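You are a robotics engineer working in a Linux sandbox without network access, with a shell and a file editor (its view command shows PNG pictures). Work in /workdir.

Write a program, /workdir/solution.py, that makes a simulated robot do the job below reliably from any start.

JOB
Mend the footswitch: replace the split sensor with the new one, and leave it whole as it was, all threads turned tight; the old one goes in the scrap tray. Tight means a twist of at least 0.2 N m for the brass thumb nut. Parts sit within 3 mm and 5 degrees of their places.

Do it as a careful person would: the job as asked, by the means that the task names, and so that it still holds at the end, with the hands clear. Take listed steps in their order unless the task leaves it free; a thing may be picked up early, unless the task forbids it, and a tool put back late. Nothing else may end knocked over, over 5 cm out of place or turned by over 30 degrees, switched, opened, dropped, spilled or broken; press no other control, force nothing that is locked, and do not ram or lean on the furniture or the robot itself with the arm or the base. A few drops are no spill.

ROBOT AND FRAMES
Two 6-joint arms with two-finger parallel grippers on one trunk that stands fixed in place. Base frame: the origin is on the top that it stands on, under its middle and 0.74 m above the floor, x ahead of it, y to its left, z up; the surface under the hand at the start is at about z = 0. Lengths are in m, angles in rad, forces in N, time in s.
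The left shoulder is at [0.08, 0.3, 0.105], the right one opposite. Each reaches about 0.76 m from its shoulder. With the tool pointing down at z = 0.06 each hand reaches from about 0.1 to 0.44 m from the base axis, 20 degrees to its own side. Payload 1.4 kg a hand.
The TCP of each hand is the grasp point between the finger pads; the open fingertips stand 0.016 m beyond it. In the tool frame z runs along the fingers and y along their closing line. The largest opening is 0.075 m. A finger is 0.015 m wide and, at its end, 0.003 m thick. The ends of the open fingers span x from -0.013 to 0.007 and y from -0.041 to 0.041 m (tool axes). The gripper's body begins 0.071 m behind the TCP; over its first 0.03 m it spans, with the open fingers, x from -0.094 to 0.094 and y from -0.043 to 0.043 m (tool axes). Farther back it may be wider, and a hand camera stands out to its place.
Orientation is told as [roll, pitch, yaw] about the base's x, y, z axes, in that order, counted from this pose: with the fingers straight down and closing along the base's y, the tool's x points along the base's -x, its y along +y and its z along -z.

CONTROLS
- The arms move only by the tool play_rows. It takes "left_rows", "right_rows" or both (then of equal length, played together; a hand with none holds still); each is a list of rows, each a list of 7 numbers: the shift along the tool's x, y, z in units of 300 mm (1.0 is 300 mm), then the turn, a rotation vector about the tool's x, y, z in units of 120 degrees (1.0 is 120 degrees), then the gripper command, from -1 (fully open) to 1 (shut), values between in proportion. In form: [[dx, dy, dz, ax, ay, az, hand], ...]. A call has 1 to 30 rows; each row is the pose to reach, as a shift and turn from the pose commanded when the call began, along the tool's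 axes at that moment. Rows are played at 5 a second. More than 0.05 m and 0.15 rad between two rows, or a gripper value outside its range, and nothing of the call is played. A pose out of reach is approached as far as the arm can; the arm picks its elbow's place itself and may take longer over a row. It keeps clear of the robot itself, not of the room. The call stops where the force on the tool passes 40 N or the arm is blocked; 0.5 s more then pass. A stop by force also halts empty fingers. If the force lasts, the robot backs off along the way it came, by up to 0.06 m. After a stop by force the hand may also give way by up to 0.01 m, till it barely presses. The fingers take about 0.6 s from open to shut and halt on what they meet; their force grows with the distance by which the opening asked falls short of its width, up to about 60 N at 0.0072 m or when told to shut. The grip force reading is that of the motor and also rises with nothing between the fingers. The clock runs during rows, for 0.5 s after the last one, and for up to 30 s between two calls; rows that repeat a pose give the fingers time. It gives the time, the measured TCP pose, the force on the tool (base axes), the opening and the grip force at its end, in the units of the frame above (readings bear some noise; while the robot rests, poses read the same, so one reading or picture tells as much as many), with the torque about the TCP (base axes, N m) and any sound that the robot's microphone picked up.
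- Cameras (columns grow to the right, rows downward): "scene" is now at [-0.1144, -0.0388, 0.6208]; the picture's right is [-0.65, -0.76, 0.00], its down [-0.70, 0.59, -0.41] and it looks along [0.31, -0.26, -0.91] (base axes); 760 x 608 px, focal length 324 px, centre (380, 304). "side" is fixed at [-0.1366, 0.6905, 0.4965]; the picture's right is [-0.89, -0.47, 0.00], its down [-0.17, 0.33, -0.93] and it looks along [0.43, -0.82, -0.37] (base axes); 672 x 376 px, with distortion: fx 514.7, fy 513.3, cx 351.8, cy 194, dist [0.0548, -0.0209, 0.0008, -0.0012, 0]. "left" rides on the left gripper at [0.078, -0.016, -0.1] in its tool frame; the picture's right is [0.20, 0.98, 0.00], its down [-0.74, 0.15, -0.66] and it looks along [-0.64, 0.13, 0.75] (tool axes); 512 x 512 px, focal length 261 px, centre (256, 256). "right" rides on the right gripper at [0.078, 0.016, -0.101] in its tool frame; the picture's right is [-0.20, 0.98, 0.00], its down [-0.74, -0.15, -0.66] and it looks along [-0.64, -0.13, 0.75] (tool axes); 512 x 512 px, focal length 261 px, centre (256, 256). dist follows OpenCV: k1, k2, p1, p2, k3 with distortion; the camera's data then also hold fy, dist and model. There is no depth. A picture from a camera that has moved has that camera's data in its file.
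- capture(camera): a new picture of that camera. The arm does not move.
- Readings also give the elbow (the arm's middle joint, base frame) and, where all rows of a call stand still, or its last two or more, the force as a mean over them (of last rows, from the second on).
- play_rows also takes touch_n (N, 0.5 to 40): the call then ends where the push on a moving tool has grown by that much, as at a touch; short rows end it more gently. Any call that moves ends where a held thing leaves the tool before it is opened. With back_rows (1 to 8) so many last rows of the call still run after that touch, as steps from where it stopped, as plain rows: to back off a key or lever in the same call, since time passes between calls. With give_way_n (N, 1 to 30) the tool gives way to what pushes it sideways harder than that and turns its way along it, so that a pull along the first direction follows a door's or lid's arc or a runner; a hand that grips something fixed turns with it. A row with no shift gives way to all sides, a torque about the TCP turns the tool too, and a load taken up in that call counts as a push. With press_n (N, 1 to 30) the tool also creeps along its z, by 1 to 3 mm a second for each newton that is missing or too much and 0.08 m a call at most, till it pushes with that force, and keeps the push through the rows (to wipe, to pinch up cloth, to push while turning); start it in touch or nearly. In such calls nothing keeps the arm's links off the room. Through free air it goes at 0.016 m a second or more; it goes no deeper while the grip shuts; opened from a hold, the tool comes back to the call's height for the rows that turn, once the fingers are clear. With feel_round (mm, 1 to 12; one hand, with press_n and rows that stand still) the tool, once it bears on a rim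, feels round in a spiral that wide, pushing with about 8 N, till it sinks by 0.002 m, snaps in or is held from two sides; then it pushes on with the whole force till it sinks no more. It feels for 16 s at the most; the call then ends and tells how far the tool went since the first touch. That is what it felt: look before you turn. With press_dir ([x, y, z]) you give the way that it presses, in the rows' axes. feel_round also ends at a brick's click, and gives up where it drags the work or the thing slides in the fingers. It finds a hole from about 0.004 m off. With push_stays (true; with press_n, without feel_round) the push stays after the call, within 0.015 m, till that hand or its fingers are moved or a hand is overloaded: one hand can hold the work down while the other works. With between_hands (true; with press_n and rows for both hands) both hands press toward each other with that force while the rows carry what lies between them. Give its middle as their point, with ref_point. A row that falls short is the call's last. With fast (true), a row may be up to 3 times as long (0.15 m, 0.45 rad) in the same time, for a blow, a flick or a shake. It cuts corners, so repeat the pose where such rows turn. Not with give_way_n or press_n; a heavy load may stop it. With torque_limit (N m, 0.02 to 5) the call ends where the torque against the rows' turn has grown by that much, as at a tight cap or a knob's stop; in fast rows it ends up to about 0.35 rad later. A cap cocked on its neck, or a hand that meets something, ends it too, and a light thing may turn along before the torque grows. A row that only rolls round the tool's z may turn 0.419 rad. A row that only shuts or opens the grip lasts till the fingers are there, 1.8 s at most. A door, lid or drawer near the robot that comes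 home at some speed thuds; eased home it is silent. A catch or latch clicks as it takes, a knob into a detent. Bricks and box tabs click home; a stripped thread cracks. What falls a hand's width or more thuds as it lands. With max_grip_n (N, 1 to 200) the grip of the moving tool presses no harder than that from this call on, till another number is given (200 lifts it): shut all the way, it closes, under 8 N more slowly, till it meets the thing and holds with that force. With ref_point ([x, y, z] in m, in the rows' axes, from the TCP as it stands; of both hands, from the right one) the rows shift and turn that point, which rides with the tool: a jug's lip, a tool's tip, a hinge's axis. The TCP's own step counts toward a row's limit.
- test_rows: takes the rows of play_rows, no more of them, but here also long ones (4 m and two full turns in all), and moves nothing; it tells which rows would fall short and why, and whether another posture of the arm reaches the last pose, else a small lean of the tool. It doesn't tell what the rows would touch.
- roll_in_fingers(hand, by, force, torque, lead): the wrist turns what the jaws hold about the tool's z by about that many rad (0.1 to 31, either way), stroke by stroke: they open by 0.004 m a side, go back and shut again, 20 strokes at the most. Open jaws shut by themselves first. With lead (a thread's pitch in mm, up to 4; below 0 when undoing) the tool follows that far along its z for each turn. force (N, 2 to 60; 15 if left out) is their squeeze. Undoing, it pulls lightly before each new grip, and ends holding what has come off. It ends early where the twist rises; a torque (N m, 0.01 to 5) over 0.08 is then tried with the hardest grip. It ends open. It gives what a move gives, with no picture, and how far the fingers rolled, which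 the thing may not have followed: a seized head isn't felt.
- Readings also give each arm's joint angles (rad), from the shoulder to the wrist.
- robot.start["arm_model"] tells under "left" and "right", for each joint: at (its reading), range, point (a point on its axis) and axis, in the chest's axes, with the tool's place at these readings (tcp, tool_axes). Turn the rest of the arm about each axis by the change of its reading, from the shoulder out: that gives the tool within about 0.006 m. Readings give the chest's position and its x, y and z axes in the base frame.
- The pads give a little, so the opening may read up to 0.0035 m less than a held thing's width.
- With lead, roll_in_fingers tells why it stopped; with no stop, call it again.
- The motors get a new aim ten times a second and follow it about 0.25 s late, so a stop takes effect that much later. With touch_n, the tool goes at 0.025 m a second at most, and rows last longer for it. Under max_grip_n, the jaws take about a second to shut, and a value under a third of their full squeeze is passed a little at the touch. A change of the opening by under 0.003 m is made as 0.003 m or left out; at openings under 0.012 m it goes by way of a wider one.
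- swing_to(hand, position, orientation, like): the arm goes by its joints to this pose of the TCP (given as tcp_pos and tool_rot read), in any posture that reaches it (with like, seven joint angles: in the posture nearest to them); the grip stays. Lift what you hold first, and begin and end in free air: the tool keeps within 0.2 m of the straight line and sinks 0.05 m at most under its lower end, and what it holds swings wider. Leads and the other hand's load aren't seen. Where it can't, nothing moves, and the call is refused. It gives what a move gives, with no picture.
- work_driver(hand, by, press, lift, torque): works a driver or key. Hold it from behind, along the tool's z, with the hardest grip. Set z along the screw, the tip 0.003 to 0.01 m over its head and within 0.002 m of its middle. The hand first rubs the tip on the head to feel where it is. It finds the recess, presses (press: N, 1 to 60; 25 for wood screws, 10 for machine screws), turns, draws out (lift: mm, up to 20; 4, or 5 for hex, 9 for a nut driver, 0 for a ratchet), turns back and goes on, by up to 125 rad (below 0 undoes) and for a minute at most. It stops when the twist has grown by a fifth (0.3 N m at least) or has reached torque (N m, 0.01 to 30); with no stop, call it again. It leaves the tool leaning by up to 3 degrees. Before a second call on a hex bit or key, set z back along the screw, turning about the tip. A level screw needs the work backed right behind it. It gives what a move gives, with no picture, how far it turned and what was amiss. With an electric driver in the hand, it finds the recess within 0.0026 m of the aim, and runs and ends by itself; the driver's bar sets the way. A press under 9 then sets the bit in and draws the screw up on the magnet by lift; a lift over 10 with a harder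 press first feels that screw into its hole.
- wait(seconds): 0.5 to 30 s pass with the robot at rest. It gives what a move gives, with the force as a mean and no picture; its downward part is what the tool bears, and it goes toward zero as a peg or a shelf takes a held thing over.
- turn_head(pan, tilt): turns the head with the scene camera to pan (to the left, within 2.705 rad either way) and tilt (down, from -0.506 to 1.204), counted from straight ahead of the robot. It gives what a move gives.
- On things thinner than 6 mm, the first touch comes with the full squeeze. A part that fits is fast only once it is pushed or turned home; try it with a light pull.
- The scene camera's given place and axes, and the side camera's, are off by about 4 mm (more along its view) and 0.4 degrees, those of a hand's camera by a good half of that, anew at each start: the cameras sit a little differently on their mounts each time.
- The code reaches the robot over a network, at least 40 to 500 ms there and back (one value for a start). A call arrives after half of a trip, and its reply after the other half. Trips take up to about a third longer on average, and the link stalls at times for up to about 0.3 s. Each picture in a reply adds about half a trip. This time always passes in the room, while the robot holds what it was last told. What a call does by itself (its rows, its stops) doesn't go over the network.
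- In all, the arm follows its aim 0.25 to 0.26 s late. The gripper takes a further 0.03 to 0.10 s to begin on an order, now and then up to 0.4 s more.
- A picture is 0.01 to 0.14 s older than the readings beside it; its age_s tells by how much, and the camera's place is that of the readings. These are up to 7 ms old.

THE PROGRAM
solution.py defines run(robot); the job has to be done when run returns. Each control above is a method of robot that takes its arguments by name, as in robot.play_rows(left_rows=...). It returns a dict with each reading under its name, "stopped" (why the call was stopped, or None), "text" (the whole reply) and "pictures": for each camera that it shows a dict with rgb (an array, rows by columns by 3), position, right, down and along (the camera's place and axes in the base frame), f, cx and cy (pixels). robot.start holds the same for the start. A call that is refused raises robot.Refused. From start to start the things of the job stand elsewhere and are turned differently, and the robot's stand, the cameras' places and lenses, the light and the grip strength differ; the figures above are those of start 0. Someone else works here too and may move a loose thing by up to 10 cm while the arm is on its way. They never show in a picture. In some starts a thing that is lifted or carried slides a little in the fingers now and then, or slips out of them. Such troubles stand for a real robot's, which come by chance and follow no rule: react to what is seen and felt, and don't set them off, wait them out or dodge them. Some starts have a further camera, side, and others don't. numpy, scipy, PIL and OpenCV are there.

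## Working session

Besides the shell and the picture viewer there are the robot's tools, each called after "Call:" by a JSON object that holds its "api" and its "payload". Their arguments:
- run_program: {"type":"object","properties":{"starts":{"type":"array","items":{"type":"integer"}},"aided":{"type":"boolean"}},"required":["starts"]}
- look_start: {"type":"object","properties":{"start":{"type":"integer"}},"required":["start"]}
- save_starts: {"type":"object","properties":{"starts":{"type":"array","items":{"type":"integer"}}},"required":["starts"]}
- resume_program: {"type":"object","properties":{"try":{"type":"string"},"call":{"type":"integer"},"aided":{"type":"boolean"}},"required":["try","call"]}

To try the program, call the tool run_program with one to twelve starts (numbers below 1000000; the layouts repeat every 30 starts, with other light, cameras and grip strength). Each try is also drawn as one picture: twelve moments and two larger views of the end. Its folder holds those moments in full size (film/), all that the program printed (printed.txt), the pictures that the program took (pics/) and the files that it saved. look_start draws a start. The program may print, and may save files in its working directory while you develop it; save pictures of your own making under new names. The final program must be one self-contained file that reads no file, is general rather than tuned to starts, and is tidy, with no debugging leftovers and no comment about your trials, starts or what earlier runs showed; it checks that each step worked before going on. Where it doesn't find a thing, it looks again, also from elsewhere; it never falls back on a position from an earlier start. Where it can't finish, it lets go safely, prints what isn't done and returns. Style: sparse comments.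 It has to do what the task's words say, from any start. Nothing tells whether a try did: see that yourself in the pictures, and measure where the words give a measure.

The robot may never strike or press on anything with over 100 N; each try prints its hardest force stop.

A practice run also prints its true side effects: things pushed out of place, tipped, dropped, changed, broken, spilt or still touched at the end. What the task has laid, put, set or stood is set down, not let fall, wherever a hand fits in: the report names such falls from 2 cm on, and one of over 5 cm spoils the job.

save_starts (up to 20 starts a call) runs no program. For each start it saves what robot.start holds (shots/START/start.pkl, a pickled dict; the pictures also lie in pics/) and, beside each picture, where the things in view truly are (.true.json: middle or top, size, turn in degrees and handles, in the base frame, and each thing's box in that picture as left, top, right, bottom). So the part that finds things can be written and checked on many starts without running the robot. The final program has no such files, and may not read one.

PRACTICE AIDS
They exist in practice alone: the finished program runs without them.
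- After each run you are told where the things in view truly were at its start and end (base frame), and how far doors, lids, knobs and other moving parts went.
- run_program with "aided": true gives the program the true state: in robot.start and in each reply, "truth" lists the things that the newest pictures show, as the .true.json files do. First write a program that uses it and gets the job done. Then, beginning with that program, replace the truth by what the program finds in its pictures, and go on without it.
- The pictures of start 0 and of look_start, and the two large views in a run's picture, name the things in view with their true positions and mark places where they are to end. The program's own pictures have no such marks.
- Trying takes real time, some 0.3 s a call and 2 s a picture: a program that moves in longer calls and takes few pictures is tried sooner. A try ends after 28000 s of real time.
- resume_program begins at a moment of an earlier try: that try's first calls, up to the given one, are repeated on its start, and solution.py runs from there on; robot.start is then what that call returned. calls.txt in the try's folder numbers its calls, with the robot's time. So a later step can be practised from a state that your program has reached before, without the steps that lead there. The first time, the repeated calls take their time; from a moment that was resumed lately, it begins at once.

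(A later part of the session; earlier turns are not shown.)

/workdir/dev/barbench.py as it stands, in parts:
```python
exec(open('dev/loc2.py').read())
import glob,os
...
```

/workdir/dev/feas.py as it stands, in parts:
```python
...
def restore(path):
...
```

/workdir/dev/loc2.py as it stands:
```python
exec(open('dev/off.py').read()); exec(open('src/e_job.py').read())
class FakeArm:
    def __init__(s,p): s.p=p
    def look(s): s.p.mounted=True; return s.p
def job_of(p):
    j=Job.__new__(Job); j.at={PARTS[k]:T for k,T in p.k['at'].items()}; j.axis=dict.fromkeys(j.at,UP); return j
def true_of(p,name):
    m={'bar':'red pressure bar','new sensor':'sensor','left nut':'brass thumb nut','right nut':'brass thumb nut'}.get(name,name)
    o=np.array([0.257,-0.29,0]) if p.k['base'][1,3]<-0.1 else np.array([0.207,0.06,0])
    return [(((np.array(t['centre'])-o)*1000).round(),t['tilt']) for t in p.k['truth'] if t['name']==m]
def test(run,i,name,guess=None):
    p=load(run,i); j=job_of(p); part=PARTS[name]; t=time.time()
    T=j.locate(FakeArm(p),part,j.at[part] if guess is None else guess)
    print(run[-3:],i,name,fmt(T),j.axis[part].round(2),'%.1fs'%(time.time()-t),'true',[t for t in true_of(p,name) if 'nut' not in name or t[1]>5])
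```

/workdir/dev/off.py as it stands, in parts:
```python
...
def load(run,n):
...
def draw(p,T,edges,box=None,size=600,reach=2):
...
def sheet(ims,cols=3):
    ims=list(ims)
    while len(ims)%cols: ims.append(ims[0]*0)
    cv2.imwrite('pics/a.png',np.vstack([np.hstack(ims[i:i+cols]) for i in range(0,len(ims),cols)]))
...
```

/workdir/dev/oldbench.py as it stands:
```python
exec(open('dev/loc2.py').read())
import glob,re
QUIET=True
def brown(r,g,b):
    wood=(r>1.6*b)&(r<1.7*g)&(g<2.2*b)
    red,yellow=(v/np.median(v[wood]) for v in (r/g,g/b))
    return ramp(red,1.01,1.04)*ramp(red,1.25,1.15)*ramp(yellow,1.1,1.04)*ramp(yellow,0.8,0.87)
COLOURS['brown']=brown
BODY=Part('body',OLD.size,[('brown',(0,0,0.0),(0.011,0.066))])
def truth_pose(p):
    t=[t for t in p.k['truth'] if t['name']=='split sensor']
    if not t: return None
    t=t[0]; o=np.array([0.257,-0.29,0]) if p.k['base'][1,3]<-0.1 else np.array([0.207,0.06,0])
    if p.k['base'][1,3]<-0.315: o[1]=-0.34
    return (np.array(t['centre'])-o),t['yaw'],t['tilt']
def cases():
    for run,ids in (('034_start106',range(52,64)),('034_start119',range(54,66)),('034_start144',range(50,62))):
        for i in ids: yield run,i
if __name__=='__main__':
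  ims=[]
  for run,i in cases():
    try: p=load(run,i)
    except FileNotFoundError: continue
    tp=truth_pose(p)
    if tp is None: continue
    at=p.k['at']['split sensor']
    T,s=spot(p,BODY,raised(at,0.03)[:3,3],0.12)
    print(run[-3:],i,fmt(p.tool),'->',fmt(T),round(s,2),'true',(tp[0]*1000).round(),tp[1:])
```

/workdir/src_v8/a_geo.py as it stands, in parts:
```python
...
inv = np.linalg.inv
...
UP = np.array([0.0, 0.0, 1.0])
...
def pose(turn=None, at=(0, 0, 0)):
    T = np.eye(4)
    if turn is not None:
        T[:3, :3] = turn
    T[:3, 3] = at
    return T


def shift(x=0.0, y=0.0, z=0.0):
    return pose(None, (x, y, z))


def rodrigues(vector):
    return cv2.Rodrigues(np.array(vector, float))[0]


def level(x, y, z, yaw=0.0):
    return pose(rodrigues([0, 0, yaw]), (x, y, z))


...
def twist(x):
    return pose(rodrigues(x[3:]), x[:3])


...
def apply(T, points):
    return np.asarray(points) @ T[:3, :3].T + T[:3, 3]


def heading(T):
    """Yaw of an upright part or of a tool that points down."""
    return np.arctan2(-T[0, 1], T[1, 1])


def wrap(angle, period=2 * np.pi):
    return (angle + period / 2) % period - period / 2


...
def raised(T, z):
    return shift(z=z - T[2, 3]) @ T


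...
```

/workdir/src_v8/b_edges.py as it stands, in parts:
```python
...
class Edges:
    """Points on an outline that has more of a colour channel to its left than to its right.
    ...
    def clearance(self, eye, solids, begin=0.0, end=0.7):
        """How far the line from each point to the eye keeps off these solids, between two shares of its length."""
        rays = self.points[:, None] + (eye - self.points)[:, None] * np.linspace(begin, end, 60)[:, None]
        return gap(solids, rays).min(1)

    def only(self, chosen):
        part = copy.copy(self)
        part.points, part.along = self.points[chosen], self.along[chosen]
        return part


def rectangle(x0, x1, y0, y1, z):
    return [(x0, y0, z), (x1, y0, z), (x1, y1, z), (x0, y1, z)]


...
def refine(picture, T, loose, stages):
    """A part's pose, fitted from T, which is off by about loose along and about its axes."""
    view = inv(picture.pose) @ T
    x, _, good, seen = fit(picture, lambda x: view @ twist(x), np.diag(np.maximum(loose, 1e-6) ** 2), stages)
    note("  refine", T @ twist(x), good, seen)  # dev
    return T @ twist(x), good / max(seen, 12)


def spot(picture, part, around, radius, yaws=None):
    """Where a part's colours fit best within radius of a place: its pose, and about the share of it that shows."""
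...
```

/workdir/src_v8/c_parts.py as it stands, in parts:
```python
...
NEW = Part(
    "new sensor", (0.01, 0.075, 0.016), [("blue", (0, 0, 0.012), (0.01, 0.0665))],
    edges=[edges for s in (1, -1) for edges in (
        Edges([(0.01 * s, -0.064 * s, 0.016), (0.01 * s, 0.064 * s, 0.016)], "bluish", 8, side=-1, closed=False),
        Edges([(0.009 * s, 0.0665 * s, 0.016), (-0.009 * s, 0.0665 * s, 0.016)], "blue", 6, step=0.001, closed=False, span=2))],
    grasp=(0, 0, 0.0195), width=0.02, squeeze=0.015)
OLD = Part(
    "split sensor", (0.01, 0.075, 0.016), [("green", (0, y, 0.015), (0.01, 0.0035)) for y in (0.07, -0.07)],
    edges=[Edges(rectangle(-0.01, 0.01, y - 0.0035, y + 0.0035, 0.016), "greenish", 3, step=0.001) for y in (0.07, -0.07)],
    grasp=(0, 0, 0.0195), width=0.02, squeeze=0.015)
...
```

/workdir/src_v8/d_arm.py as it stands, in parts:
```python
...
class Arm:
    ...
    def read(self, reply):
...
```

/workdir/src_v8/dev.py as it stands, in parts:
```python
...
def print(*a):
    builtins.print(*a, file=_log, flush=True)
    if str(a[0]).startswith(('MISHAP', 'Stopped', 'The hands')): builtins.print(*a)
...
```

View /workdir/pics/a.png

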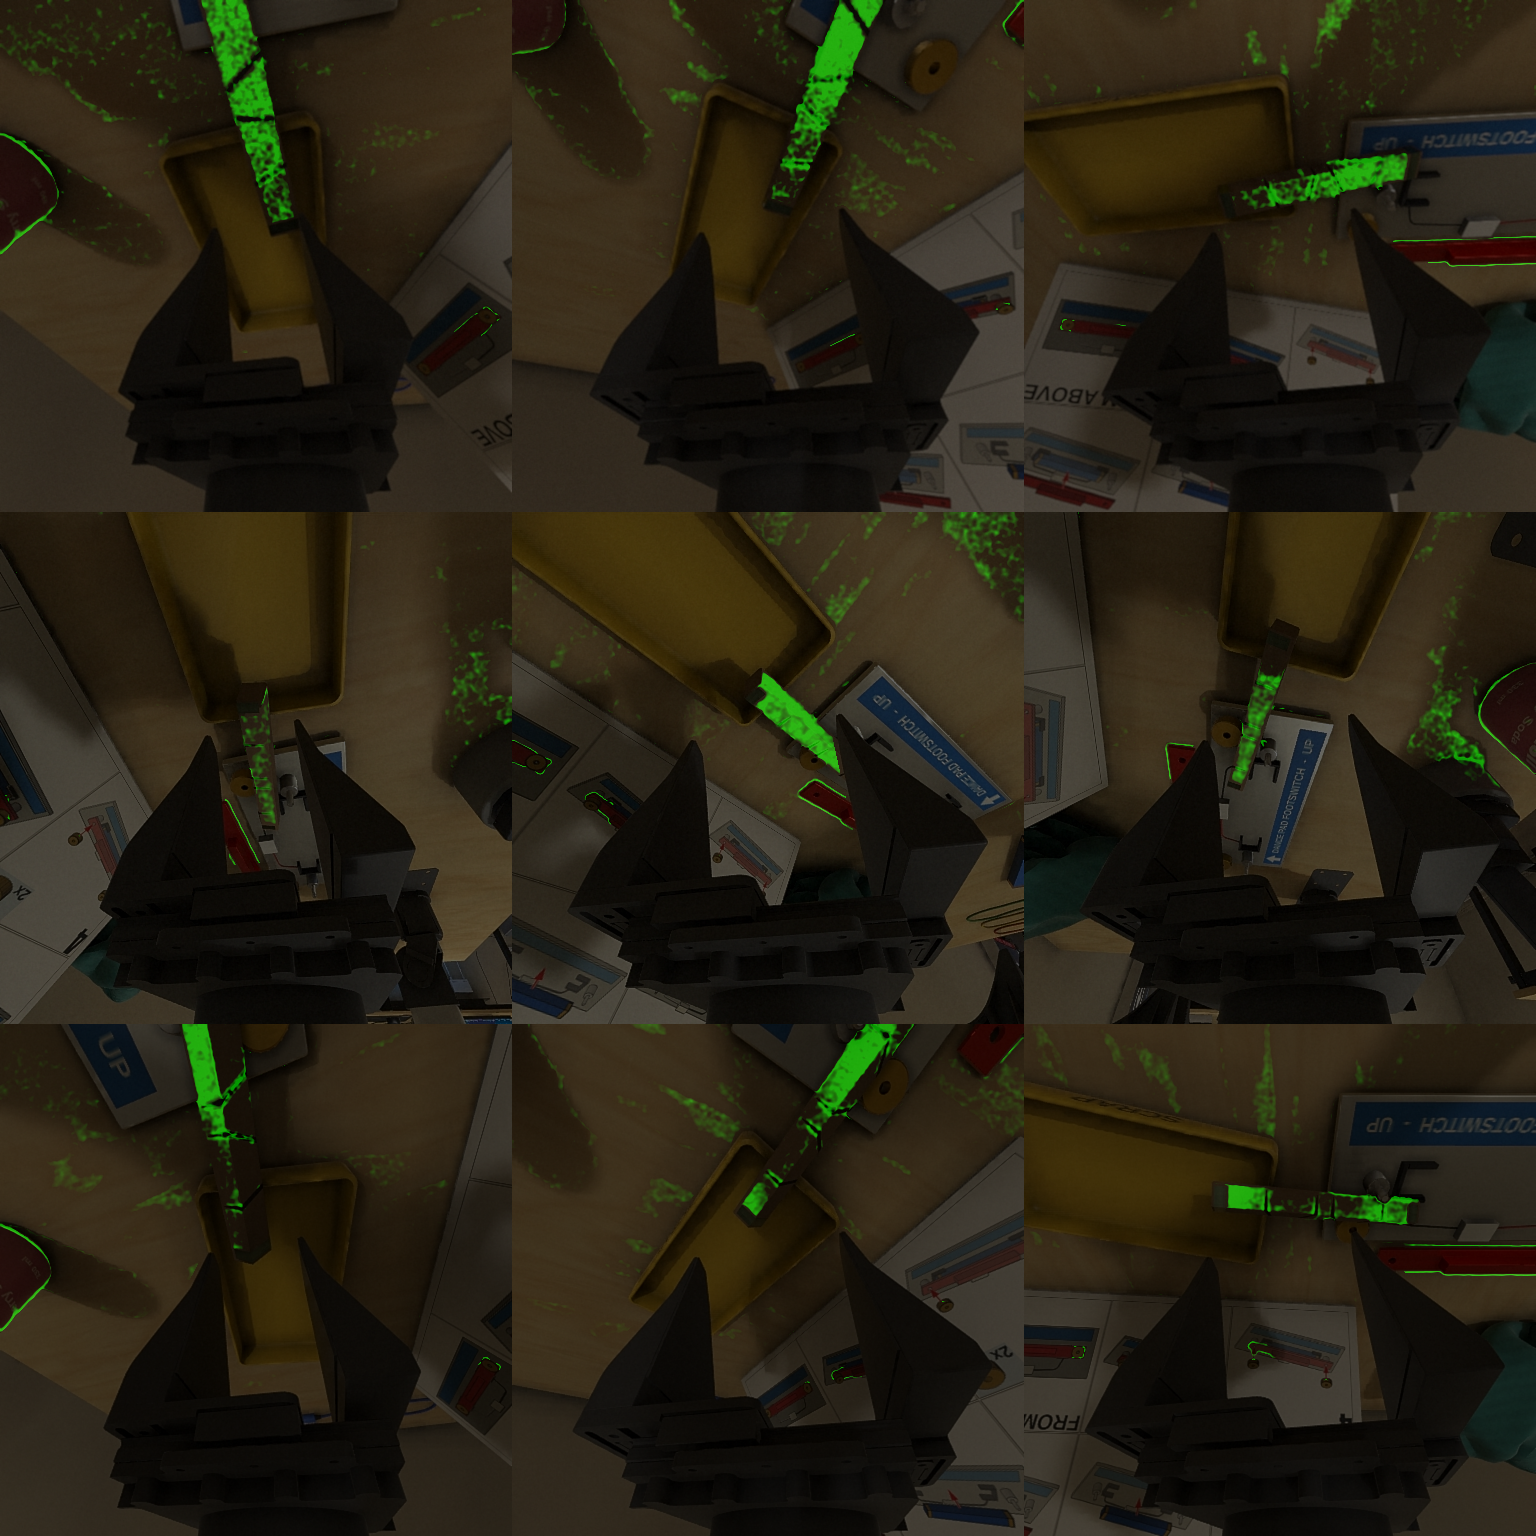

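```bash
cd /workdir; cat > /tmp/t.py <<'E'
__name__='x'
exec(open('dev/oldbench.py').read())
import functools
_E=Edges
def box2(sizes, eye, channel, step):
    faces, solids = [], [(shift(), size) for size in sizes]
    for size, turn in itertools.product(sizes, ((0, 0, 0), (1, 0, 0), (2, 0, 0), (-1, 0, 0), (0, 1, 0), (0, -1, 0))):
        R, half = rodrigues(np.multiply(turn, np.pi / 2)), np.multiply(size, (1, 1, 0.5))
        x, y, z = abs(half @ R)
        edges = Edges(rectangle(-x, x, -y, y, z) @ R.T + half * UP, channel, CON, side=-1, up=R @ UP,step=step)
        faces.append(edges.only(edges.clearance(eye, solids, -0.25, 0.25) > -0.0003))
    return faces
CON=int(sys.argv[1]); STEP=float(sys.argv[2])
def sil(p,T,ch):
    for reaches in ((12,8,5,3),(3,2,2)):
        edges=box2(OLD.boxes,apply(inv(T),p.pose[:3,3]),ch,(STEP,0.003,STEP))
        T,share=refine(p,T,(0.003,0.006,0.005,0.06,0.25,0.04),[(edges,r) for r in reaches])
    return T,share,edges
def body(p,T):
    eye=p.pose[:3,3]; ray=T[:3,3]-eye; best=(-1,None,None); half=UP*0.008
    for z,pitch,roll,along in itertools.product((0.01,0.022,0.034),(0,0.2,-0.2),(0,0.8,1.57,-0.8),(0,0.01,-0.01)):
        if z-0.075*abs(pitch)<0.005: continue
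        mid=eye+ray*(z+0.006-eye[2])/ray[2]-0.006*UP
        g=level(*mid,heading(T))@twist([0,along,0,pitch,0,0])@twist([0,0,0,0,roll,0])@shift(*-half)
        F,s,e=sil(p,g,'any')
        if s>best[0]: best=(s,F,e)
    return best
ims=[]
for run,i in cases():
    try: p=load(run,i)
    except FileNotFoundError: continue
    tp=truth_pose(p)
    if tp is None: continue
    at=p.k['at']['split sensor']
    T,s=spot(p,BODY,raised(at,0.03)[:3,3],0.12)
    if T is None or s<0.03: continue
    t=time.time(); sh,F,e=body(p,T)
    ax=F[:3,1]
    print(run[-3:],i,round(s,2),'share %.2f'%sh,'err',((apply(F,UP*0.008)-tp[0])*1000).round(),'yaw %.0f pitch %.0f'%(wrap(np.degrees(np.arctan2(-ax[0],ax[1])),180),np.degrees(np.arcsin(ax[2]*np.sign(ax[1])))),'true',tp[1]+90,tp[2],'%.1fs'%(time.time()-t))
    if s>0.1: ims.append(draw(p,F,e,size=380))
sheet(ims,5)
E
python3 /tmp/t.py 8 0.003 > /tmp/o1 & python3 /tmp/t.py 5 0.001 > /tmp/o2; wait; paste /tmp/o1 /tmp/o2 | cut -c1-200
```

```text
106 52 0.42 share 0.74 err [ 0. -4. -8.] yaw 9 pitch -11 true 9.0 11 3.5s	106 52 0.42 share 0.86 err [ 1. -6. -8.] yaw 9 pitch -10 true 9.0 11 5.0s
106 53 0.47 share 0.65 err [  4.   6. -10.] yaw 5 pitch -10 true 5.0 11 3.9s	106 53 0.47 share 0.73 err [  7.   0. -19.] yaw 6 pitch -6 true 5.0 11 4.2s
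106 54 0.52 share 0.54 err [ 16.   3. -23.] yaw 9 pitch -3 true 5.0 11 3.7s	106 54 0.52 share 0.66 err [ 16.   3. -23.] yaw 8 pitch -5 true 5.0 11 5.9s
106 55 0.47 share 0.80 err [-0.  0.  1.] yaw 5 pitch -9 true 5.0 11 3.8s	106 55 0.47 share 0.91 err [-0.  0.  1.] yaw 5 pitch -9 true 5.0 11 6.4s
106 56 0.42 share 0.68 err [ -5.   5. -10.] yaw 3 pitch -5 true 5.0 11 3.6s	106 56 0.42 share 0.88 err [-3.  9.  4.] yaw 3 pitch -2 true 5.0 11 5.0s
106 57 0.08 share 0.17 err [ 42. -69.  -9.] yaw 16 pitch 11 true 5.0 11 3.2s	106 57 0.08 share 0.48 err [ 48. -94.  -9.] yaw 9 pitch 13 true 5.0 11 3.8s
106 59 0.52 share 0.59 err [  8.  -9. -11.] yaw 5 pitch -9 true 5.0 11 3.9s	106 59 0.52 share 0.74 err [-0.  0. -1.] yaw 4 pitch -11 true 5.0 11 4.6s
106 60 0.07 share 0.04 err [ 27. -26. -24.] yaw 68 pitch 0 true 5.0 11 3.6s	106 60 0.07 share 0.20 err [ 46. -33.   1.] yaw 70 pitch -11 true 5.0 11 3.7s
106 61 0.51 share 0.75 err [-0.  1.  1.] yaw 5 pitch -9 true 5.0 11 3.5s	106 61 0.51 share 0.86 err [0. 1. 5.] yaw 5 pitch -6 true 5.0 11 4.5s
106 62 0.47 share 0.78 err [-0.  1.  1.] yaw 5 pitch -9 true 5.0 11 3.6s	106 62 0.47 share 0.83 err [0. 1. 2.] yaw 5 pitch -9 true 5.0 11 4.4s
119 55 0.52 share 0.77 err [  6.   8. -12.] yaw -8 pitch -9 true -7.0 99 3.3s	119 55 0.52 share 0.81 err [ 3. -0. -8.] yaw -9 pitch -10 true -7.0 99 4.3s
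119 56 0.27 share 0.85 err [-0.  1. -6.] yaw -8 pitch -3 true -7.0 99 4.1s	119 56 0.27 share 0.88 err [-0.  0. -4.] yaw -8 pitch -4 true -7.0 99 4.1s
119 57 0.66 share 0.73 err [ 0. -0.  1.] yaw -7 pitch -5 true -7.0 99 4.4s	119 57 0.66 share 0.73 err [ 0. -0.  1.] yaw -6 pitch -3 true -7.0 99 4.3s
119 58 0.05 share 0.74 err [0. 1. 2.] yaw -9 pitch -10 true -7.0 99 3.3s	119 58 0.05 share 0.85 err [ 4.  3. -7.] yaw -8 pitch -9 true -7.0 99 4.8s
119 60 0.18 share 0.64 err [ 3.  1. -3.] yaw -6 pitch -4 true -7.0 99 4.1s	119 60 0.18 share 0.67 err [ 2.  0. -2.] yaw -7 pitch -6 true -7.0 99 4.8s
119 61 0.62 share 0.79 err [  5.  17. -16.] yaw -8 pitch -8 true -7.0 99 3.9s	119 61 0.62 share 0.81 err [ 2.  3. -6.] yaw -7 pitch -4 true -7.0 99 3.9s
144 50 0.13 share 0.73 err [ 0. -2. -3.] yaw -8 pitch -9 true -8.0 54 4.5s	144 50 0.13 share 0.78 err [-0. -3. -4.] yaw -8 pitch -9 true -8.0 54 5.3s
144 51 0.39 share 0.62 err [ 1. -1. -2.] yaw -9 pitch -8 true -8.0 54 5.2s	144 51 0.39 share 0.83 err [ 1. -2. -2.] yaw -8 pitch -6 true -8.0 54 4.2s
144 52 0.25 share 0.80 err [  4.  -4. -11.] yaw -7 pitch -4 true -8.0 54 6.3s	144 52 0.25 share 0.83 err [ 0. -1.  1.] yaw -9 pitch -8 true -8.0 54 4.4s
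144 53 0.17 share 0.56 err [ 0. -1. -2.] yaw -9 pitch -8 true -8.0 54 3.7s	144 53 0.17 share 0.82 err [ 0. -1. -1.] yaw -9 pitch -7 true -8.0 54 4.1s
144 54 0.07 share 0.03 err [-65.  51. -14.] yaw -32 pitch -11 true -8.0 54 3.4s	144 54 0.07 share 0.18 err [-72.  24.  -0.] yaw -32 pitch -13 true -8.0 54 3.4s
144 55 0.08 share 0.18 err [-105. -107.  -13.] yaw -48 pitch 12 true -8.0 54 3.5s	144 55 0.08 share 0.39 err [-109. -101.   -3.] yaw -50 pitch 12 true -8.0 54 3.2s
144 57 0.07 share 0.68 err [ 1. -9. -4.] yaw -6 pitch -2 true -8.0 54 5.3s	144 57 0.07 share 0.80 err [ 1. -9. -5.] yaw -6 pitch -2 true -8.0 54 3.8s
```

```bash
cd /workdir; sed -n '/DROP new sensor/,$p' runs/034_start113/log.txt | grep -v "^  sight\|^    \|^  File\|^$\|run_path\|refine" | sed 's/aim-q \[[^]]*\] //; s/ play / /' | cut -c1-170 | head -120
```

```text
DROP new sensor [1.5 34.5 48.2|-0.1 0.0 -167.5]
  377s l 15  [0.8 17.8 65.6|-0.1 0.4 -83.3] w28.6 F [0.3, 1.7, 0.1] M 0.01 G 0.1  
MISHAP the new sensor slipped out
opening, pace=0.03 if apart(self.where(), T) > 0.008 else 0.015)
  378s l 1  [1.0 16.7 65.9|-0.1 0.5 -83.3] w41.6 F [-0.8, -0.1, -1.0] M 0.03 G 0.0  
  379s l 2  [0.9 17.4 77.7|-0.1 0.5 -83.3] w41.6 F [0.6, -0.1, -0.5] M 0.05 G 0.0  
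  380s l 1  [-0.0 18.8 87.2|-0.2 -0.0 -83.4] w44.6 F [-0.4, -0.8, -1.7] M 0.03 G 0.0  
  pic 63 sensor [0.177, 0.107, 0.019] yaw -69.0 tilt 180 z [0.011, 0.027]
  spot new sensor [-21.7 27.5 10.2|0.0 0.0 20.0] 0.4
  spot new sensor [-25.7 35.5 10.2|0.0 0.0 20.0] 0.45
  382s l 3  [-27.4 39.7 88.4|0.2 -0.1 -69.4] w44.6 F [2.0, -1.9, 1.3] M -0.04 G 0.0  
  pic 64 sensor [0.177, 0.107, 0.019] yaw -69.0 tilt 180 z [0.011, 0.027]
  spot new sensor [-24.9 36.8 10.2|0.0 0.0 20.0] 0.49
  384s l 3  [-27.1 39.0 47.6|-0.1 0.2 -69.3] w44.6 F [-0.5, -0.2, 0.0] M 0.05 G 0.0  
  pic 65 sensor [0.177, 0.107, 0.019] yaw -69.0 tilt 180 z [0.011, 0.027]
  spot new sensor [-25.3 36.8 10.2|0.0 0.0 20.0] 0.51
  386s l 2  [-27.2 39.6 28.3|0.1 0.3 -69.1] w44.6 F [-0.4, -0.7, 1.5] M 0.03 G 0.2  
  387s l 1  [-27.2 39.9 28.1|0.2 0.4 -69.1] w18.7 F [-0.6, 1.2, 2.4] M -0.01 G 25.8  
  pic 66 sensor [0.177, 0.107, 0.019] yaw -69.0 tilt 180 z [0.011, 0.027]
  held [-0.6 -1.5 -1.6|0.2 0.0 -179.7] 0.63 [-27.3 38.5 10.0|-0.1 0.3 -159.5]
  388s l 2  [-28.8 39.6 33.9|0.1 0.5 -69.4] w18.7 F [0.7, 0.5, -2.2] M -0.01 G 25.7  
  390s l 5  [-25.9 39.5 64.1|0.2 0.3 -69.1] w18.7 F [-1.0, 0.2, -1.7] M -0.03 G 25.4  
  pic 67 sensor [0.178, 0.106, 0.055] yaw -69.0 tilt 180 z [0.047, 0.063]
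  held [-0.7 -1.4 -1.6|0.2 0.0 -179.7] 0.58 [-26.2 37.2 45.9|0.1 0.2 -159.4]
  392s l 4  [-0.5 1.0 66.5|-0.0 0.0 -89.8] w18.7 F [-0.6, 2.2, -1.0] M 0.04 G 26.0  
  pic 68 sensor [0.208, 0.069, 0.057] yaw -89.0 tilt 180 z [0.049, 0.065]
  held [-0.7 -1.2 -1.6|0.2 0.0 -179.7] 0.58 [0.7 0.4 48.2|0.2 0.1 -179.7]
  393s l 3  [-0.5 0.9 39.9|0.0 0.4 -89.8] w18.7 F [0.9, -1.0, 0.1] M -0.04 G 25.0  
  pic 69 sensor [0.206, 0.07, 0.031] yaw -90.0 tilt 179 z [0.023, 0.04]
  held [-0.7 -1.6 -1.6|0.2 0.0 -179.7] 0.53 [-1.6 0.2 22.1|-0.3 -0.1 179.9]
  miss 1.79
  395s l 1  [1.0 2.2 39.6|-0.3 0.4 -89.7] w18.7 F [-1.5, 0.6, -1.1] M 0.01 G 25.7  
  pic 70 sensor [0.207, 0.069, 0.031] yaw -90.0 tilt 180 z [0.022, 0.039]
  held [-0.7 -1.6 -1.6|0.2 0.0 -179.7] 0.58 [-0.6 0.0 21.6|-0.1 -0.3 179.7]
  miss 1.05
  396s l 1  [0.3 1.9 39.8|-0.2 0.4 -89.6] w18.7 F [-1.0, -0.2, -0.7] M 0.01 G 25.8  
  pic 71 sensor [0.207, 0.069, 0.031] yaw -90.0 tilt 180 z [0.022, 0.039]
  held [-0.7 -1.6 -1.6|0.2 0.0 -179.8] 0.6 [-0.7 0.1 21.6|-0.2 -0.2 -180.0]
  miss 0.72
  398s l 4  [1.3 0.3 35.0|0.2 -0.1 -89.8] w18.7 F [1.3, -2.0, 4.5] M 0.03 G 25.6  
  pic 72 sensor [0.208, 0.069, 0.027] yaw -90.0 tilt 180 z [0.019, 0.035]
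  held [-0.7 -1.4 -1.6|0.2 0.0 -179.8] 0.53 [0.8 -0.5 17.6|0.2 0.3 -180.0]
  401s l 13  [0.2 0.6 35.7|0.1 -0.0 -89.9] w18.7 F [1.4, -1.4, 2.2] M 0.01 G 25.7  
  pic 73 sensor [0.208, 0.069, 0.027] yaw -90.0 tilt 180 z [0.018, 0.035]
  held [-0.7 -1.1 -1.6|0.2 0.0 -179.8] 0.55 [0.7 0.1 17.5|0.2 0.2 -180.0]
  405s l 13  [0.8 1.0 35.0|0.2 0.4 -89.9] w18.7 F [-0.1, 0.7, -0.3] M -0.01 G 25.1  
  pic 74 sensor [0.208, 0.069, 0.026] yaw -90.0 tilt 179 z [0.017, 0.035]
  held [-0.7 -1.0 -1.6|0.2 0.0 -179.8] 0.47 [0.3 0.2 17.0|-0.1 0.2 179.9]
  407s l 3  [1.2 1.9 64.7|0.1 0.5 -89.8] w18.7 F [-1.4, 0.9, -1.4] M 0.01 G 26.3  
  pic 75 sensor [0.207, 0.068, 0.057] yaw -90.0 tilt 179 z [0.048, 0.066]
  held [-0.7 -0.8 -1.6|0.2 0.0 -179.7] 0.53 [-0.6 -0.3 47.7|-0.0 0.1 179.7]
  408s l 3  [1.5 1.5 39.3|-0.2 0.3 -89.4] w18.7 F [0.3, -2.2, 0.4] M 0.01 G 25.6  
  pic 76 sensor [0.208, 0.07, 0.03] yaw -89.0 tilt 179 z [0.021, 0.039]
  held [-0.7 -1.0 -1.6|0.2 0.0 -179.7] 0.65 [0.5 1.3 20.6|-0.3 -0.3 -179.7]
  miss 1.48
  410s l 1  [0.7 0.6 40.9|-0.1 0.4 -89.8] w18.7 F [1.7, -1.4, -0.4] M -0.06 G 25.6  
  pic 77 sensor [0.209, 0.069, 0.032] yaw -89.0 tilt 179 z [0.023, 0.041]
  held [-0.7 -1.0 -1.6|0.2 0.0 -179.7] 0.63 [1.1 0.5 22.5|-0.2 -0.1 -179.8]
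  miss 1.51
  411s l 1  [-0.0 -0.3 39.9|-0.1 0.3 -89.9] w18.7 F [0.1, 0.3, -1.0] M 0.04 G 25.4  
  pic 78 sensor [0.206, 0.067, 0.032] yaw -90.0 tilt 179 z [0.023, 0.04]
  held [-0.7 -1.0 -1.6|0.2 0.0 -179.7] 0.53 [-1.5 -1.7 22.2|-0.1 -0.1 179.6]
  miss 2.62
  412s l 1  [0.5 2.0 40.3|-0.2 0.3 -89.6] w18.7 F [0.6, -0.4, 0.0] M 0.0 G 25.9  
  pic 79 sensor [0.207, 0.07, 0.032] yaw -90.0 tilt 179 z [0.023, 0.041]
  held [-0.7 -0.9 -1.6|0.2 0.0 -179.8] 0.68 [-0.7 0.8 22.7|0.0 -0.2 -180.0]
  miss 1.06
  413s l 1  [0.2 1.2 40.6|0.1 0.4 -89.8] w18.7 F [0.2, 0.2, -0.9] M 0.02 G 25.9  
  pic 80 sensor [0.207, 0.07, 0.032] yaw -90.0 tilt 179 z [0.023, 0.041]
  held [-0.7 -0.8 -1.6|0.2 0.0 -179.8] 0.63 [-0.1 1.0 22.7|-0.1 0.1 -179.9]
  miss 1.03
  415s l 3  [0.6 -0.2 34.8|0.1 0.1 -90.0] w18.7 F [1.5, -2.9, 5.1] M -0.01 G 25.8  
  pic 81 sensor [0.208, 0.068, 0.026] yaw -90.0 tilt 179 z [0.017, 0.035]
  held [-0.7 -0.6 -1.5|0.2 0.0 -179.8] 0.43 [0.5 -0.7 16.7|0.1 0.1 179.9]
  419s l 13  [0.4 -0.3 34.8|0.3 -0.0 -89.8] w18.7 F [2.4, -3.7, 2.6] M -0.03 G 25.9  
  pic 82 sensor [0.208, 0.068, 0.026] yaw -90.0 tilt 179 z [0.017, 0.035]
  held [-0.7 -0.5 -1.5|0.2 0.0 -179.8] 0.37 [0.1 -0.4 16.8|0.2 0.4 179.9]
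  422s l 13  [0.7 -0.3 34.1|-0.2 0.1 -89.7] w18.7 F [0.2, 0.4, 1.4] M -0.05 G 25.7  
  pic 83 sensor [0.208, 0.068, 0.025] yaw -90.0 tilt 179 z [0.016, 0.035]
  held [-0.7 0.0 -1.5|0.2 0.0 -179.8] 0.38 [0.1 0.3 15.9|0.1 -0.2 -179.9]
  424s l 2  [2.2 1.2 32.3|0.1 0.2 -89.7] w18.7 F [0.2, -1.8, 4.7] M 0.03 G 25.7  
  pic 84 sensor [0.208, 0.068, 0.024] yaw -90.0 tilt 178 z [0.014, 0.035]
  held [-0.6 1.0 -1.5|0.2 0.0 -179.8] 0.44 [0.1 1.1 14.8|0.1 -0.1 179.9]
  425s l 1  [-0.6 2.4 28.0|-0.3 0.4 -89.7] w32.7 F [-0.4, 0.2, 0.9] M 0.03 G 0.2  
  426s l 4  [-0.7 1.9 68.9|-0.3 0.4 -89.9] w32.7 F [-1.0, 0.9, -0.5] M 0.01 G 0.0  
  pic 85 sensor [0.208, 0.068, 0.023] yaw -90.0 tilt 177 z [0.011, 0.035]
  spot new sensor [0.1 5.1 14.8|0.0 0.0 0.0] 1.01
MISHAP the new sensor does not sit in its place
Traceback (most recent call last):
MISHAP the fingers missed the new sensor
Traceback (most recent call last):
```

```bash
cd /workdir; cat > /tmp/t.py <<'E'
exec(open('dev/loc2.py').read())
ims=[]
for run,ids in (('034_start113',(58,59,60,63,64,65)),):
    for i in ids:
        p=load(run,i); im=np.ascontiguousarray(p.rgb[...,::-1]).astype(np.uint8); im=cv2.resize(im[:400,60:460],(600,600),interpolation=cv2.INTER_CUBIC); cv2.putText(im,'%s %d'%(run[-3:],i),(5,20),0,0.7,(255,255,255),2); ims.append(im)
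sheet(ims)
E
python3 /tmp/t.py; grep -n "DROP new" -A12 runs/034_start122/log.txt | grep -v "^[0-9]*-    \|sight" | cut -c1-150
```

```text
1194:DROP new sensor [-6.8 114.4 49.8|0.3 0.3 -11.7]
1195-  519s play r 7  [-6.0 86.4 67.5|0.4 0.5 80.8] aim-q [-10. -10.   4.   3.   1. -13.] w28.9 F [1.7, 1.4, 1.4] M -0.03 G 0.1  
1196-MISHAP the new sensor slipped out
1197-opening, pace=0.03 if apart(self.where(), T) > 0.008 else 0.015)
1199-  File "solution.py", line 590, in move
1202-  File "solution.py", line 891, in _dropping
1204-  File "solution.py", line 544, in play
1206-<run_path>.Mishap: the new sensor slipped out
```

View /workdir/pics/a.png

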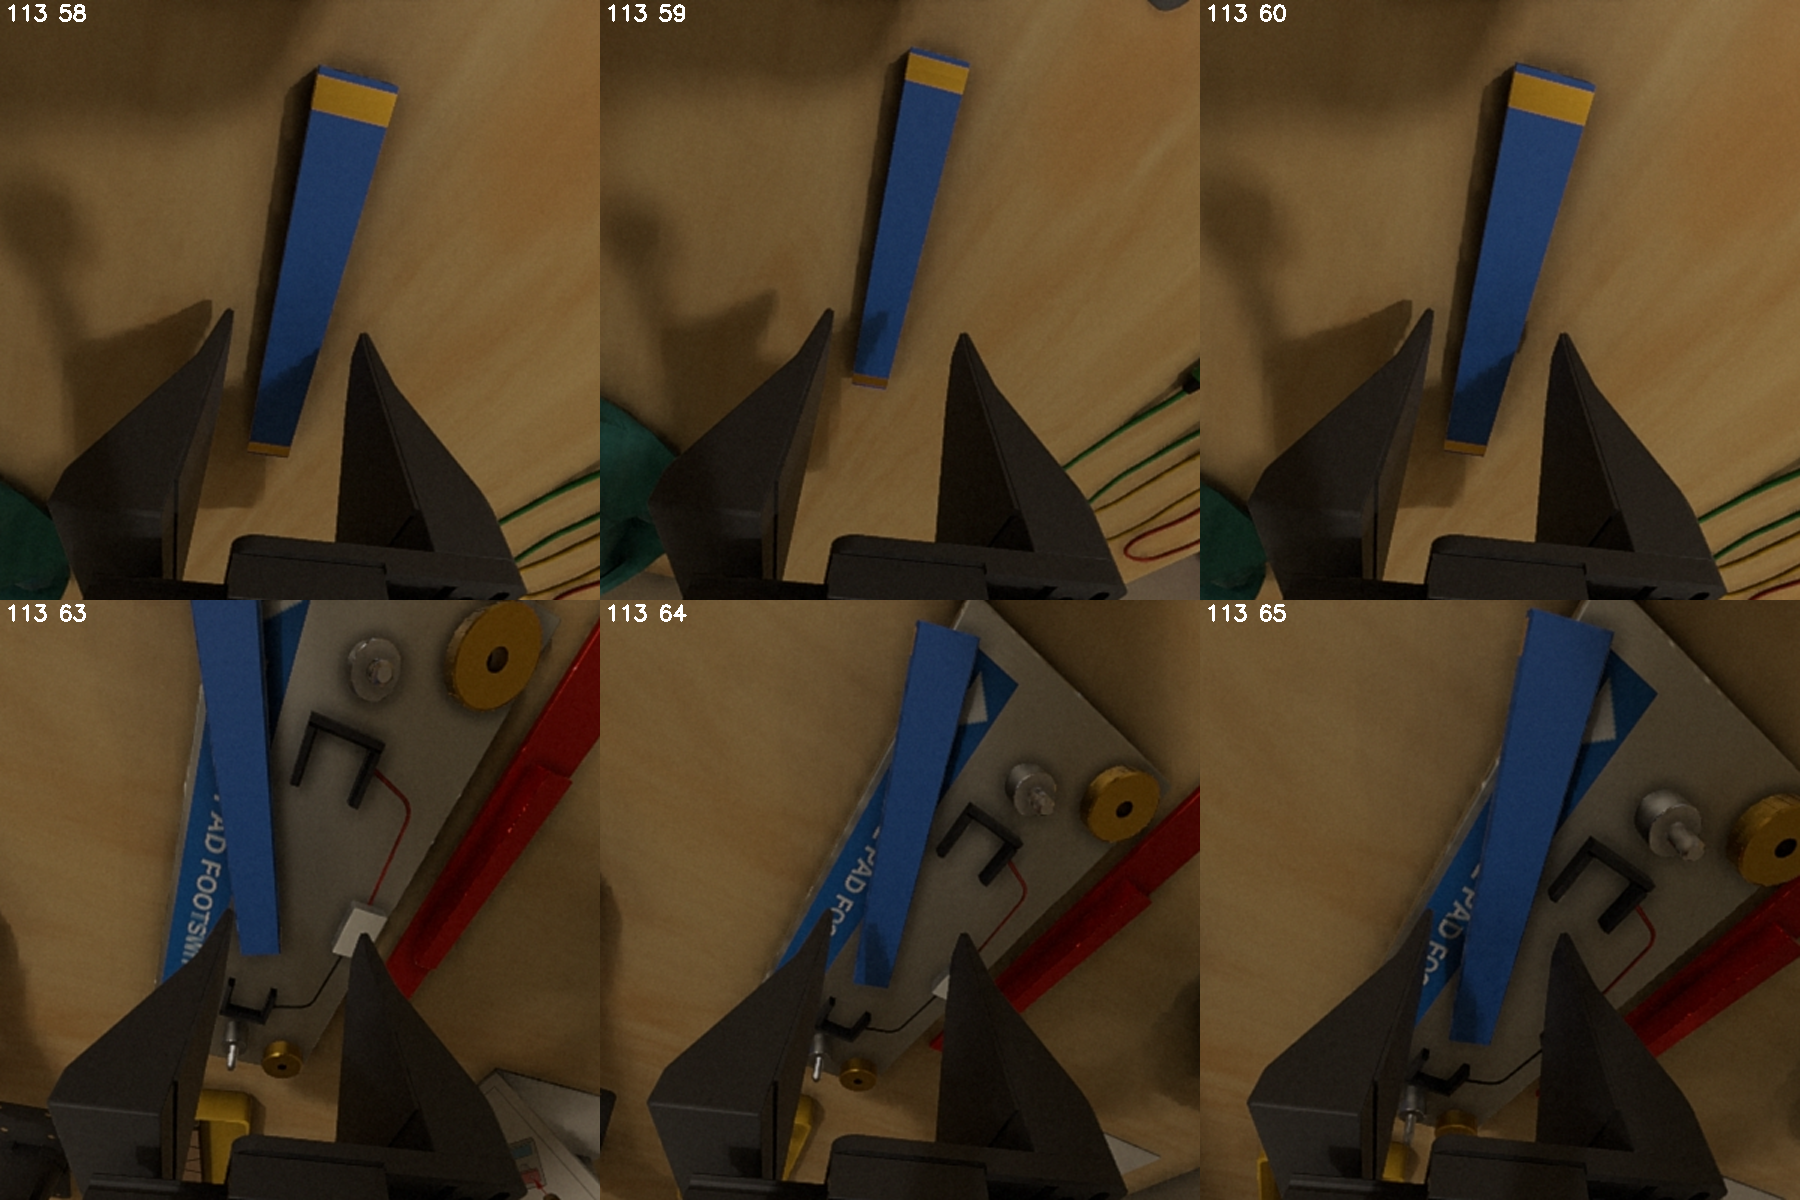

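```bash
cd /workdir; cat dev/feas.py | head -30; cat > /tmp/t.py <<'E'
__name__='x'
exec(open('dev/feas.py').read().split('\n\n\n')[0] if False else open('dev/feas.py').read().split('for ')[0] if False else '')
E
ls runs/034_start113 | head -20; grep -n "37[5-9]\.\|38[0-9]\." runs/034_start113/calls.txt | head -30
```

```text
exec(open('dev/off.py').read()); exec(open('src/e_job.py').read())
def restore(path):
    at, head, arms, n = pickle.load(open(path, 'rb'))
    job = Job.__new__(Job); job.arms = []; job.head = head; job.axis = dict.fromkeys((*NUTS, BAR, NEW, OLD, TRAY), UP)
    job.at = {PARTS[k]: T for k, T in at.items()}
    for a in arms:
        arm = Arm.__new__(Arm); arm.__dict__.update(a); arm.things = job.at; arm.load = None; job.arms.append(arm)
    job.arm = job.arms[0]
    return job
calls.txt
cp_baroff.pkl
cp_scrap.pkl
cp_survey.pkl
cp_undo0.pkl
cp_undo1.pkl
film
film.png
k
k000.pkl
k001.pkl
k002.pkl
k003.pkl
k004.pkl
k005.pkl
k006.pkl
k007.pkl
k008.pkl
k009.pkl
k010.pkl
213:213 377.0 s play_rows
214:214 378.0 s play_rows
215:215 379.1 s play_rows
216:216 380.0 s play_rows
217:217 380.1 s capture
218:218 382.1 s play_rows
219:219 382.2 s capture
220:220 384.0 s play_rows
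221:221 384.1 s capture
222:222 385.5 s play_rows
223:223 386.6 s play_rows
224:224 386.7 s capture
225:225 388.0 s play_rows
226:226 389.8 s play_rows
227:227 389.9 s capture
```

```bash
cd /workdir; cat > /tmp/t.py <<'E'
exec(open('dev/feas.py').read())
for run in ('034_start113','034_start106','034_start144'):
    j=restore('runs/%s/cp_baroff.pkl'%run); arm=j.arm
    for angle in (0.85,0.95,1.0,1.05):
        out=[]
        for x,y in itertools.product((0.1,0.115,0.13),(0,0.05,0.1,0.15,0.2,0.25,-0.05)):
            for yaw in (0,np.pi):
                place=level(x,y,0,yaw); s=np.sign(place[0,0])
                leaning=twist([0,0,0.014,0,-angle*s,0])@shift(z=-0.013)
                if arm.reaches(place@NEW.hold) and arm.reaches(place@leaning@NEW.hold): out.append('%g,%g,%d'%(x,y,yaw>0))
        print(run,angle,len(out),' '.join(out))
E
python3 /tmp/t.py
```

```text
034_start113 0.85 26 0.1,0,0 0.1,0.05,0 0.1,0.1,0 0.1,0.15,0 0.1,0.2,0 0.1,-0.05,0 0.115,0,0 0.115,0.05,0 0.115,0.1,0 0.115,0.15,0 0.115,0.15,1 0.115,0.2,0 0.115,0.25,0 0.115,0.25,1 0.115,-0.05,0 0.13,0,0 0.13,0.05,0 0.13,0.1,0 0.13,0.1,1 0.13,0.15,0 0.13,0.15,1 0.13,0.2,0 0.13,0.2,1 0.13,0.25,0 0.13,0.25,1 0.13,-0.05,0
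034_start113 0.95 18 0.1,0,0 0.1,0.05,0 0.1,0.1,0 0.1,0.15,0 0.1,-0.05,0 0.115,0,0 0.115,0.05,0 0.115,0.1,0 0.115,0.1,1 0.115,0.15,0 0.115,-0.05,0 0.13,0,0 0.13,0.05,0 0.13,0.1,0 0.13,0.1,1 0.13,0.15,0 0.13,0.2,0 0.13,-0.05,0
034_start113 1.0 16 0.1,0,0 0.1,0.05,0 0.1,0.1,0 0.1,0.15,0 0.1,-0.05,0 0.115,0,0 0.115,0.05,0 0.115,0.1,0 0.115,0.15,0 0.115,-0.05,0 0.13,0,0 0.13,0.05,0 0.13,0.1,0 0.13,0.1,1 0.13,0.15,0 0.13,-0.05,0
034_start113 1.05 15 0.1,0,0 0.1,0.05,0 0.1,0.1,0 0.1,0.15,0 0.1,-0.05,0 0.115,0,0 0.115,0.05,0 0.115,0.1,0 0.115,0.15,0 0.115,-0.05,0 0.13,0,0 0.13,0.05,0 0.13,0.1,0 0.13,0.15,0 0.13,-0.05,0
034_start106 0.85 34 0.1,0,0 0.1,0,1 0.1,0.05,0 0.1,0.05,1 0.1,0.1,0 0.1,0.1,1 0.1,0.15,1 0.1,0.2,1 0.1,0.25,1 0.1,-0.05,0 0.1,-0.05,1 0.115,0,0 0.115,0,1 0.115,0.05,0 0.115,0.05,1 0.115,0.1,0 0.115,0.1,1 0.115,0.15,1 0.115,0.2,1 0.115,0.25,1 0.115,-0.05,0 0.115,-0.05,1 0.13,0,0 0.13,0,1 0.13,0.05,0 0.13,0.05,1 0.13,0.1,0 0.13,0.1,1 0.13,0.15,0 0.13,0.15,1 0.13,0.2,1 0.13,0.25,1 0.13,-0.05,0 0.13,-0.05,1
034_start106 0.95 26 0.1,0.05,1 0.1,0.1,1 0.1,0.15,1 0.1,0.2,1 0.1,0.25,1 0.1,-0.05,0 0.115,0,1 0.115,0.05,1 0.115,0.1,0 0.115,0.1,1 0.115,0.15,1 0.115,0.2,1 0.115,0.25,1 0.115,-0.05,0 0.13,0,0 0.13,0,1 0.13,0.05,0 0.13,0.05,1 0.13,0.1,0 0.13,0.1,1 0.13,0.15,0 0.13,0.15,1 0.13,0.2,1 0.13,0.25,1 0.13,-0.05,0 0.13,-0.05,1
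034_start106 1.0 22 0.1,0.05,1 0.1,0.1,1 0.1,0.15,1 0.1,0.2,1 0.1,0.25,1 0.115,0.05,1 0.115,0.1,1 0.115,0.15,0 0.115,0.15,1 0.115,0.2,1 0.115,0.25,1 0.115,-0.05,0 0.13,0,0 0.13,0,1 0.13,0.05,1 0.13,0.1,0 0.13,0.1,1 0.13,0.15,0 0.13,0.15,1 0.13,0.2,1 0.13,0.25,1 0.13,-0.05,0
034_start106 1.05 17 0.1,0.1,1 0.1,0.15,1 0.1,0.2,1 0.1,0.25,1 0.115,0.05,1 0.115,0.1,1 0.115,0.15,0 0.115,0.15,1 0.115,0.2,1 0.115,0.25,1 0.13,0.05,1 0.13,0.1,1 0.13,0.15,0 0.13,0.15,1 0.13,0.2,1 0.13,0.25,1 0.13,-0.05,0
034_start144 0.85 36 0.1,0,0 0.1,0,1 0.1,0.05,0 0.1,0.05,1 0.1,0.1,0 0.1,0.1,1 0.1,0.15,0 0.1,0.15,1 0.1,0.2,1 0.1,0.25,1 0.1,-0.05,0 0.1,-0.05,1 0.115,0,0 0.115,0,1 0.115,0.05,0 0.115,0.05,1 0.115,0.1,0 0.115,0.1,1 0.115,0.15,0 0.115,0.15,1 0.115,0.2,1 0.115,0.25,1 0.115,-0.05,0 0.115,-0.05,1 0.13,0,0 0.13,0,1 0.13,0.05,0 0.13,0.05,1 0.13,0.1,0 0.13,0.1,1 0.13,0.15,0 0.13,0.15,1 0.13,0.2,1 0.13,0.25,1 0.13,-0.05,0 0.13,-0.05,1
034_start144 0.95 33 0.1,0,0 0.1,0.05,1 0.1,0.1,1 0.1,0.15,0 0.1,0.15,1 0.1,0.2,1 0.1,0.25,1 0.1,-0.05,0 0.1,-0.05,1 0.115,0,0 0.115,0,1 0.115,0.05,0 0.115,0.05,1 0.115,0.1,0 0.115,0.1,1 0.115,0.15,0 0.115,0.15,1 0.115,0.2,1 0.115,0.25,1 0.115,-0.05,0 0.115,-0.05,1 0.13,0,0 0.13,0,1 0.13,0.05,0 0.13,0.05,1 0.13,0.1,0 0.13,0.1,1 0.13,0.15,0 0.13,0.15,1 0.13,0.2,1 0.13,0.25,1 0.13,-0.05,0 0.13,-0.05,1
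034_start144 1.0 27 0.1,0,0 0.1,0.1,1 0.1,0.15,1 0.1,0.2,1 0.1,0.25,1 0.1,-0.05,0 0.115,0,0 0.115,0.05,1 0.115,0.1,1 0.115,0.15,0 0.115,0.15,1 0.115,0.2,1 0.115,0.25,1 0.115,-0.05,0 0.115,-0.05,1 0.13,0,0 0.13,0,1 0.13,0.05,0 0.13,0.05,1 0.13,0.1,0 0.13,0.1,1 0.13,0.15,0 0.13,0.15,1 0.13,0.2,1 0.13,0.25,1 0.13,-0.05,0 0.13,-0.05,1
034_start144 1.05 21 0.1,0.1,1 0.1,0.15,1 0.1,0.2,1 0.1,0.25,1 0.1,-0.05,0 0.115,0,0 0.115,0.1,1 0.115,0.15,1 0.115,0.2,1 0.115,0.25,1 0.115,-0.05,0 0.13,0,0 0.13,0.05,0 0.13,0.05,1 0.13,0.1,1 0.13,0.15,0 0.13,0.15,1 0.13,0.2,1 0.13,0.25,1 0.13,-0.05,0 0.13,-0.05,1
```

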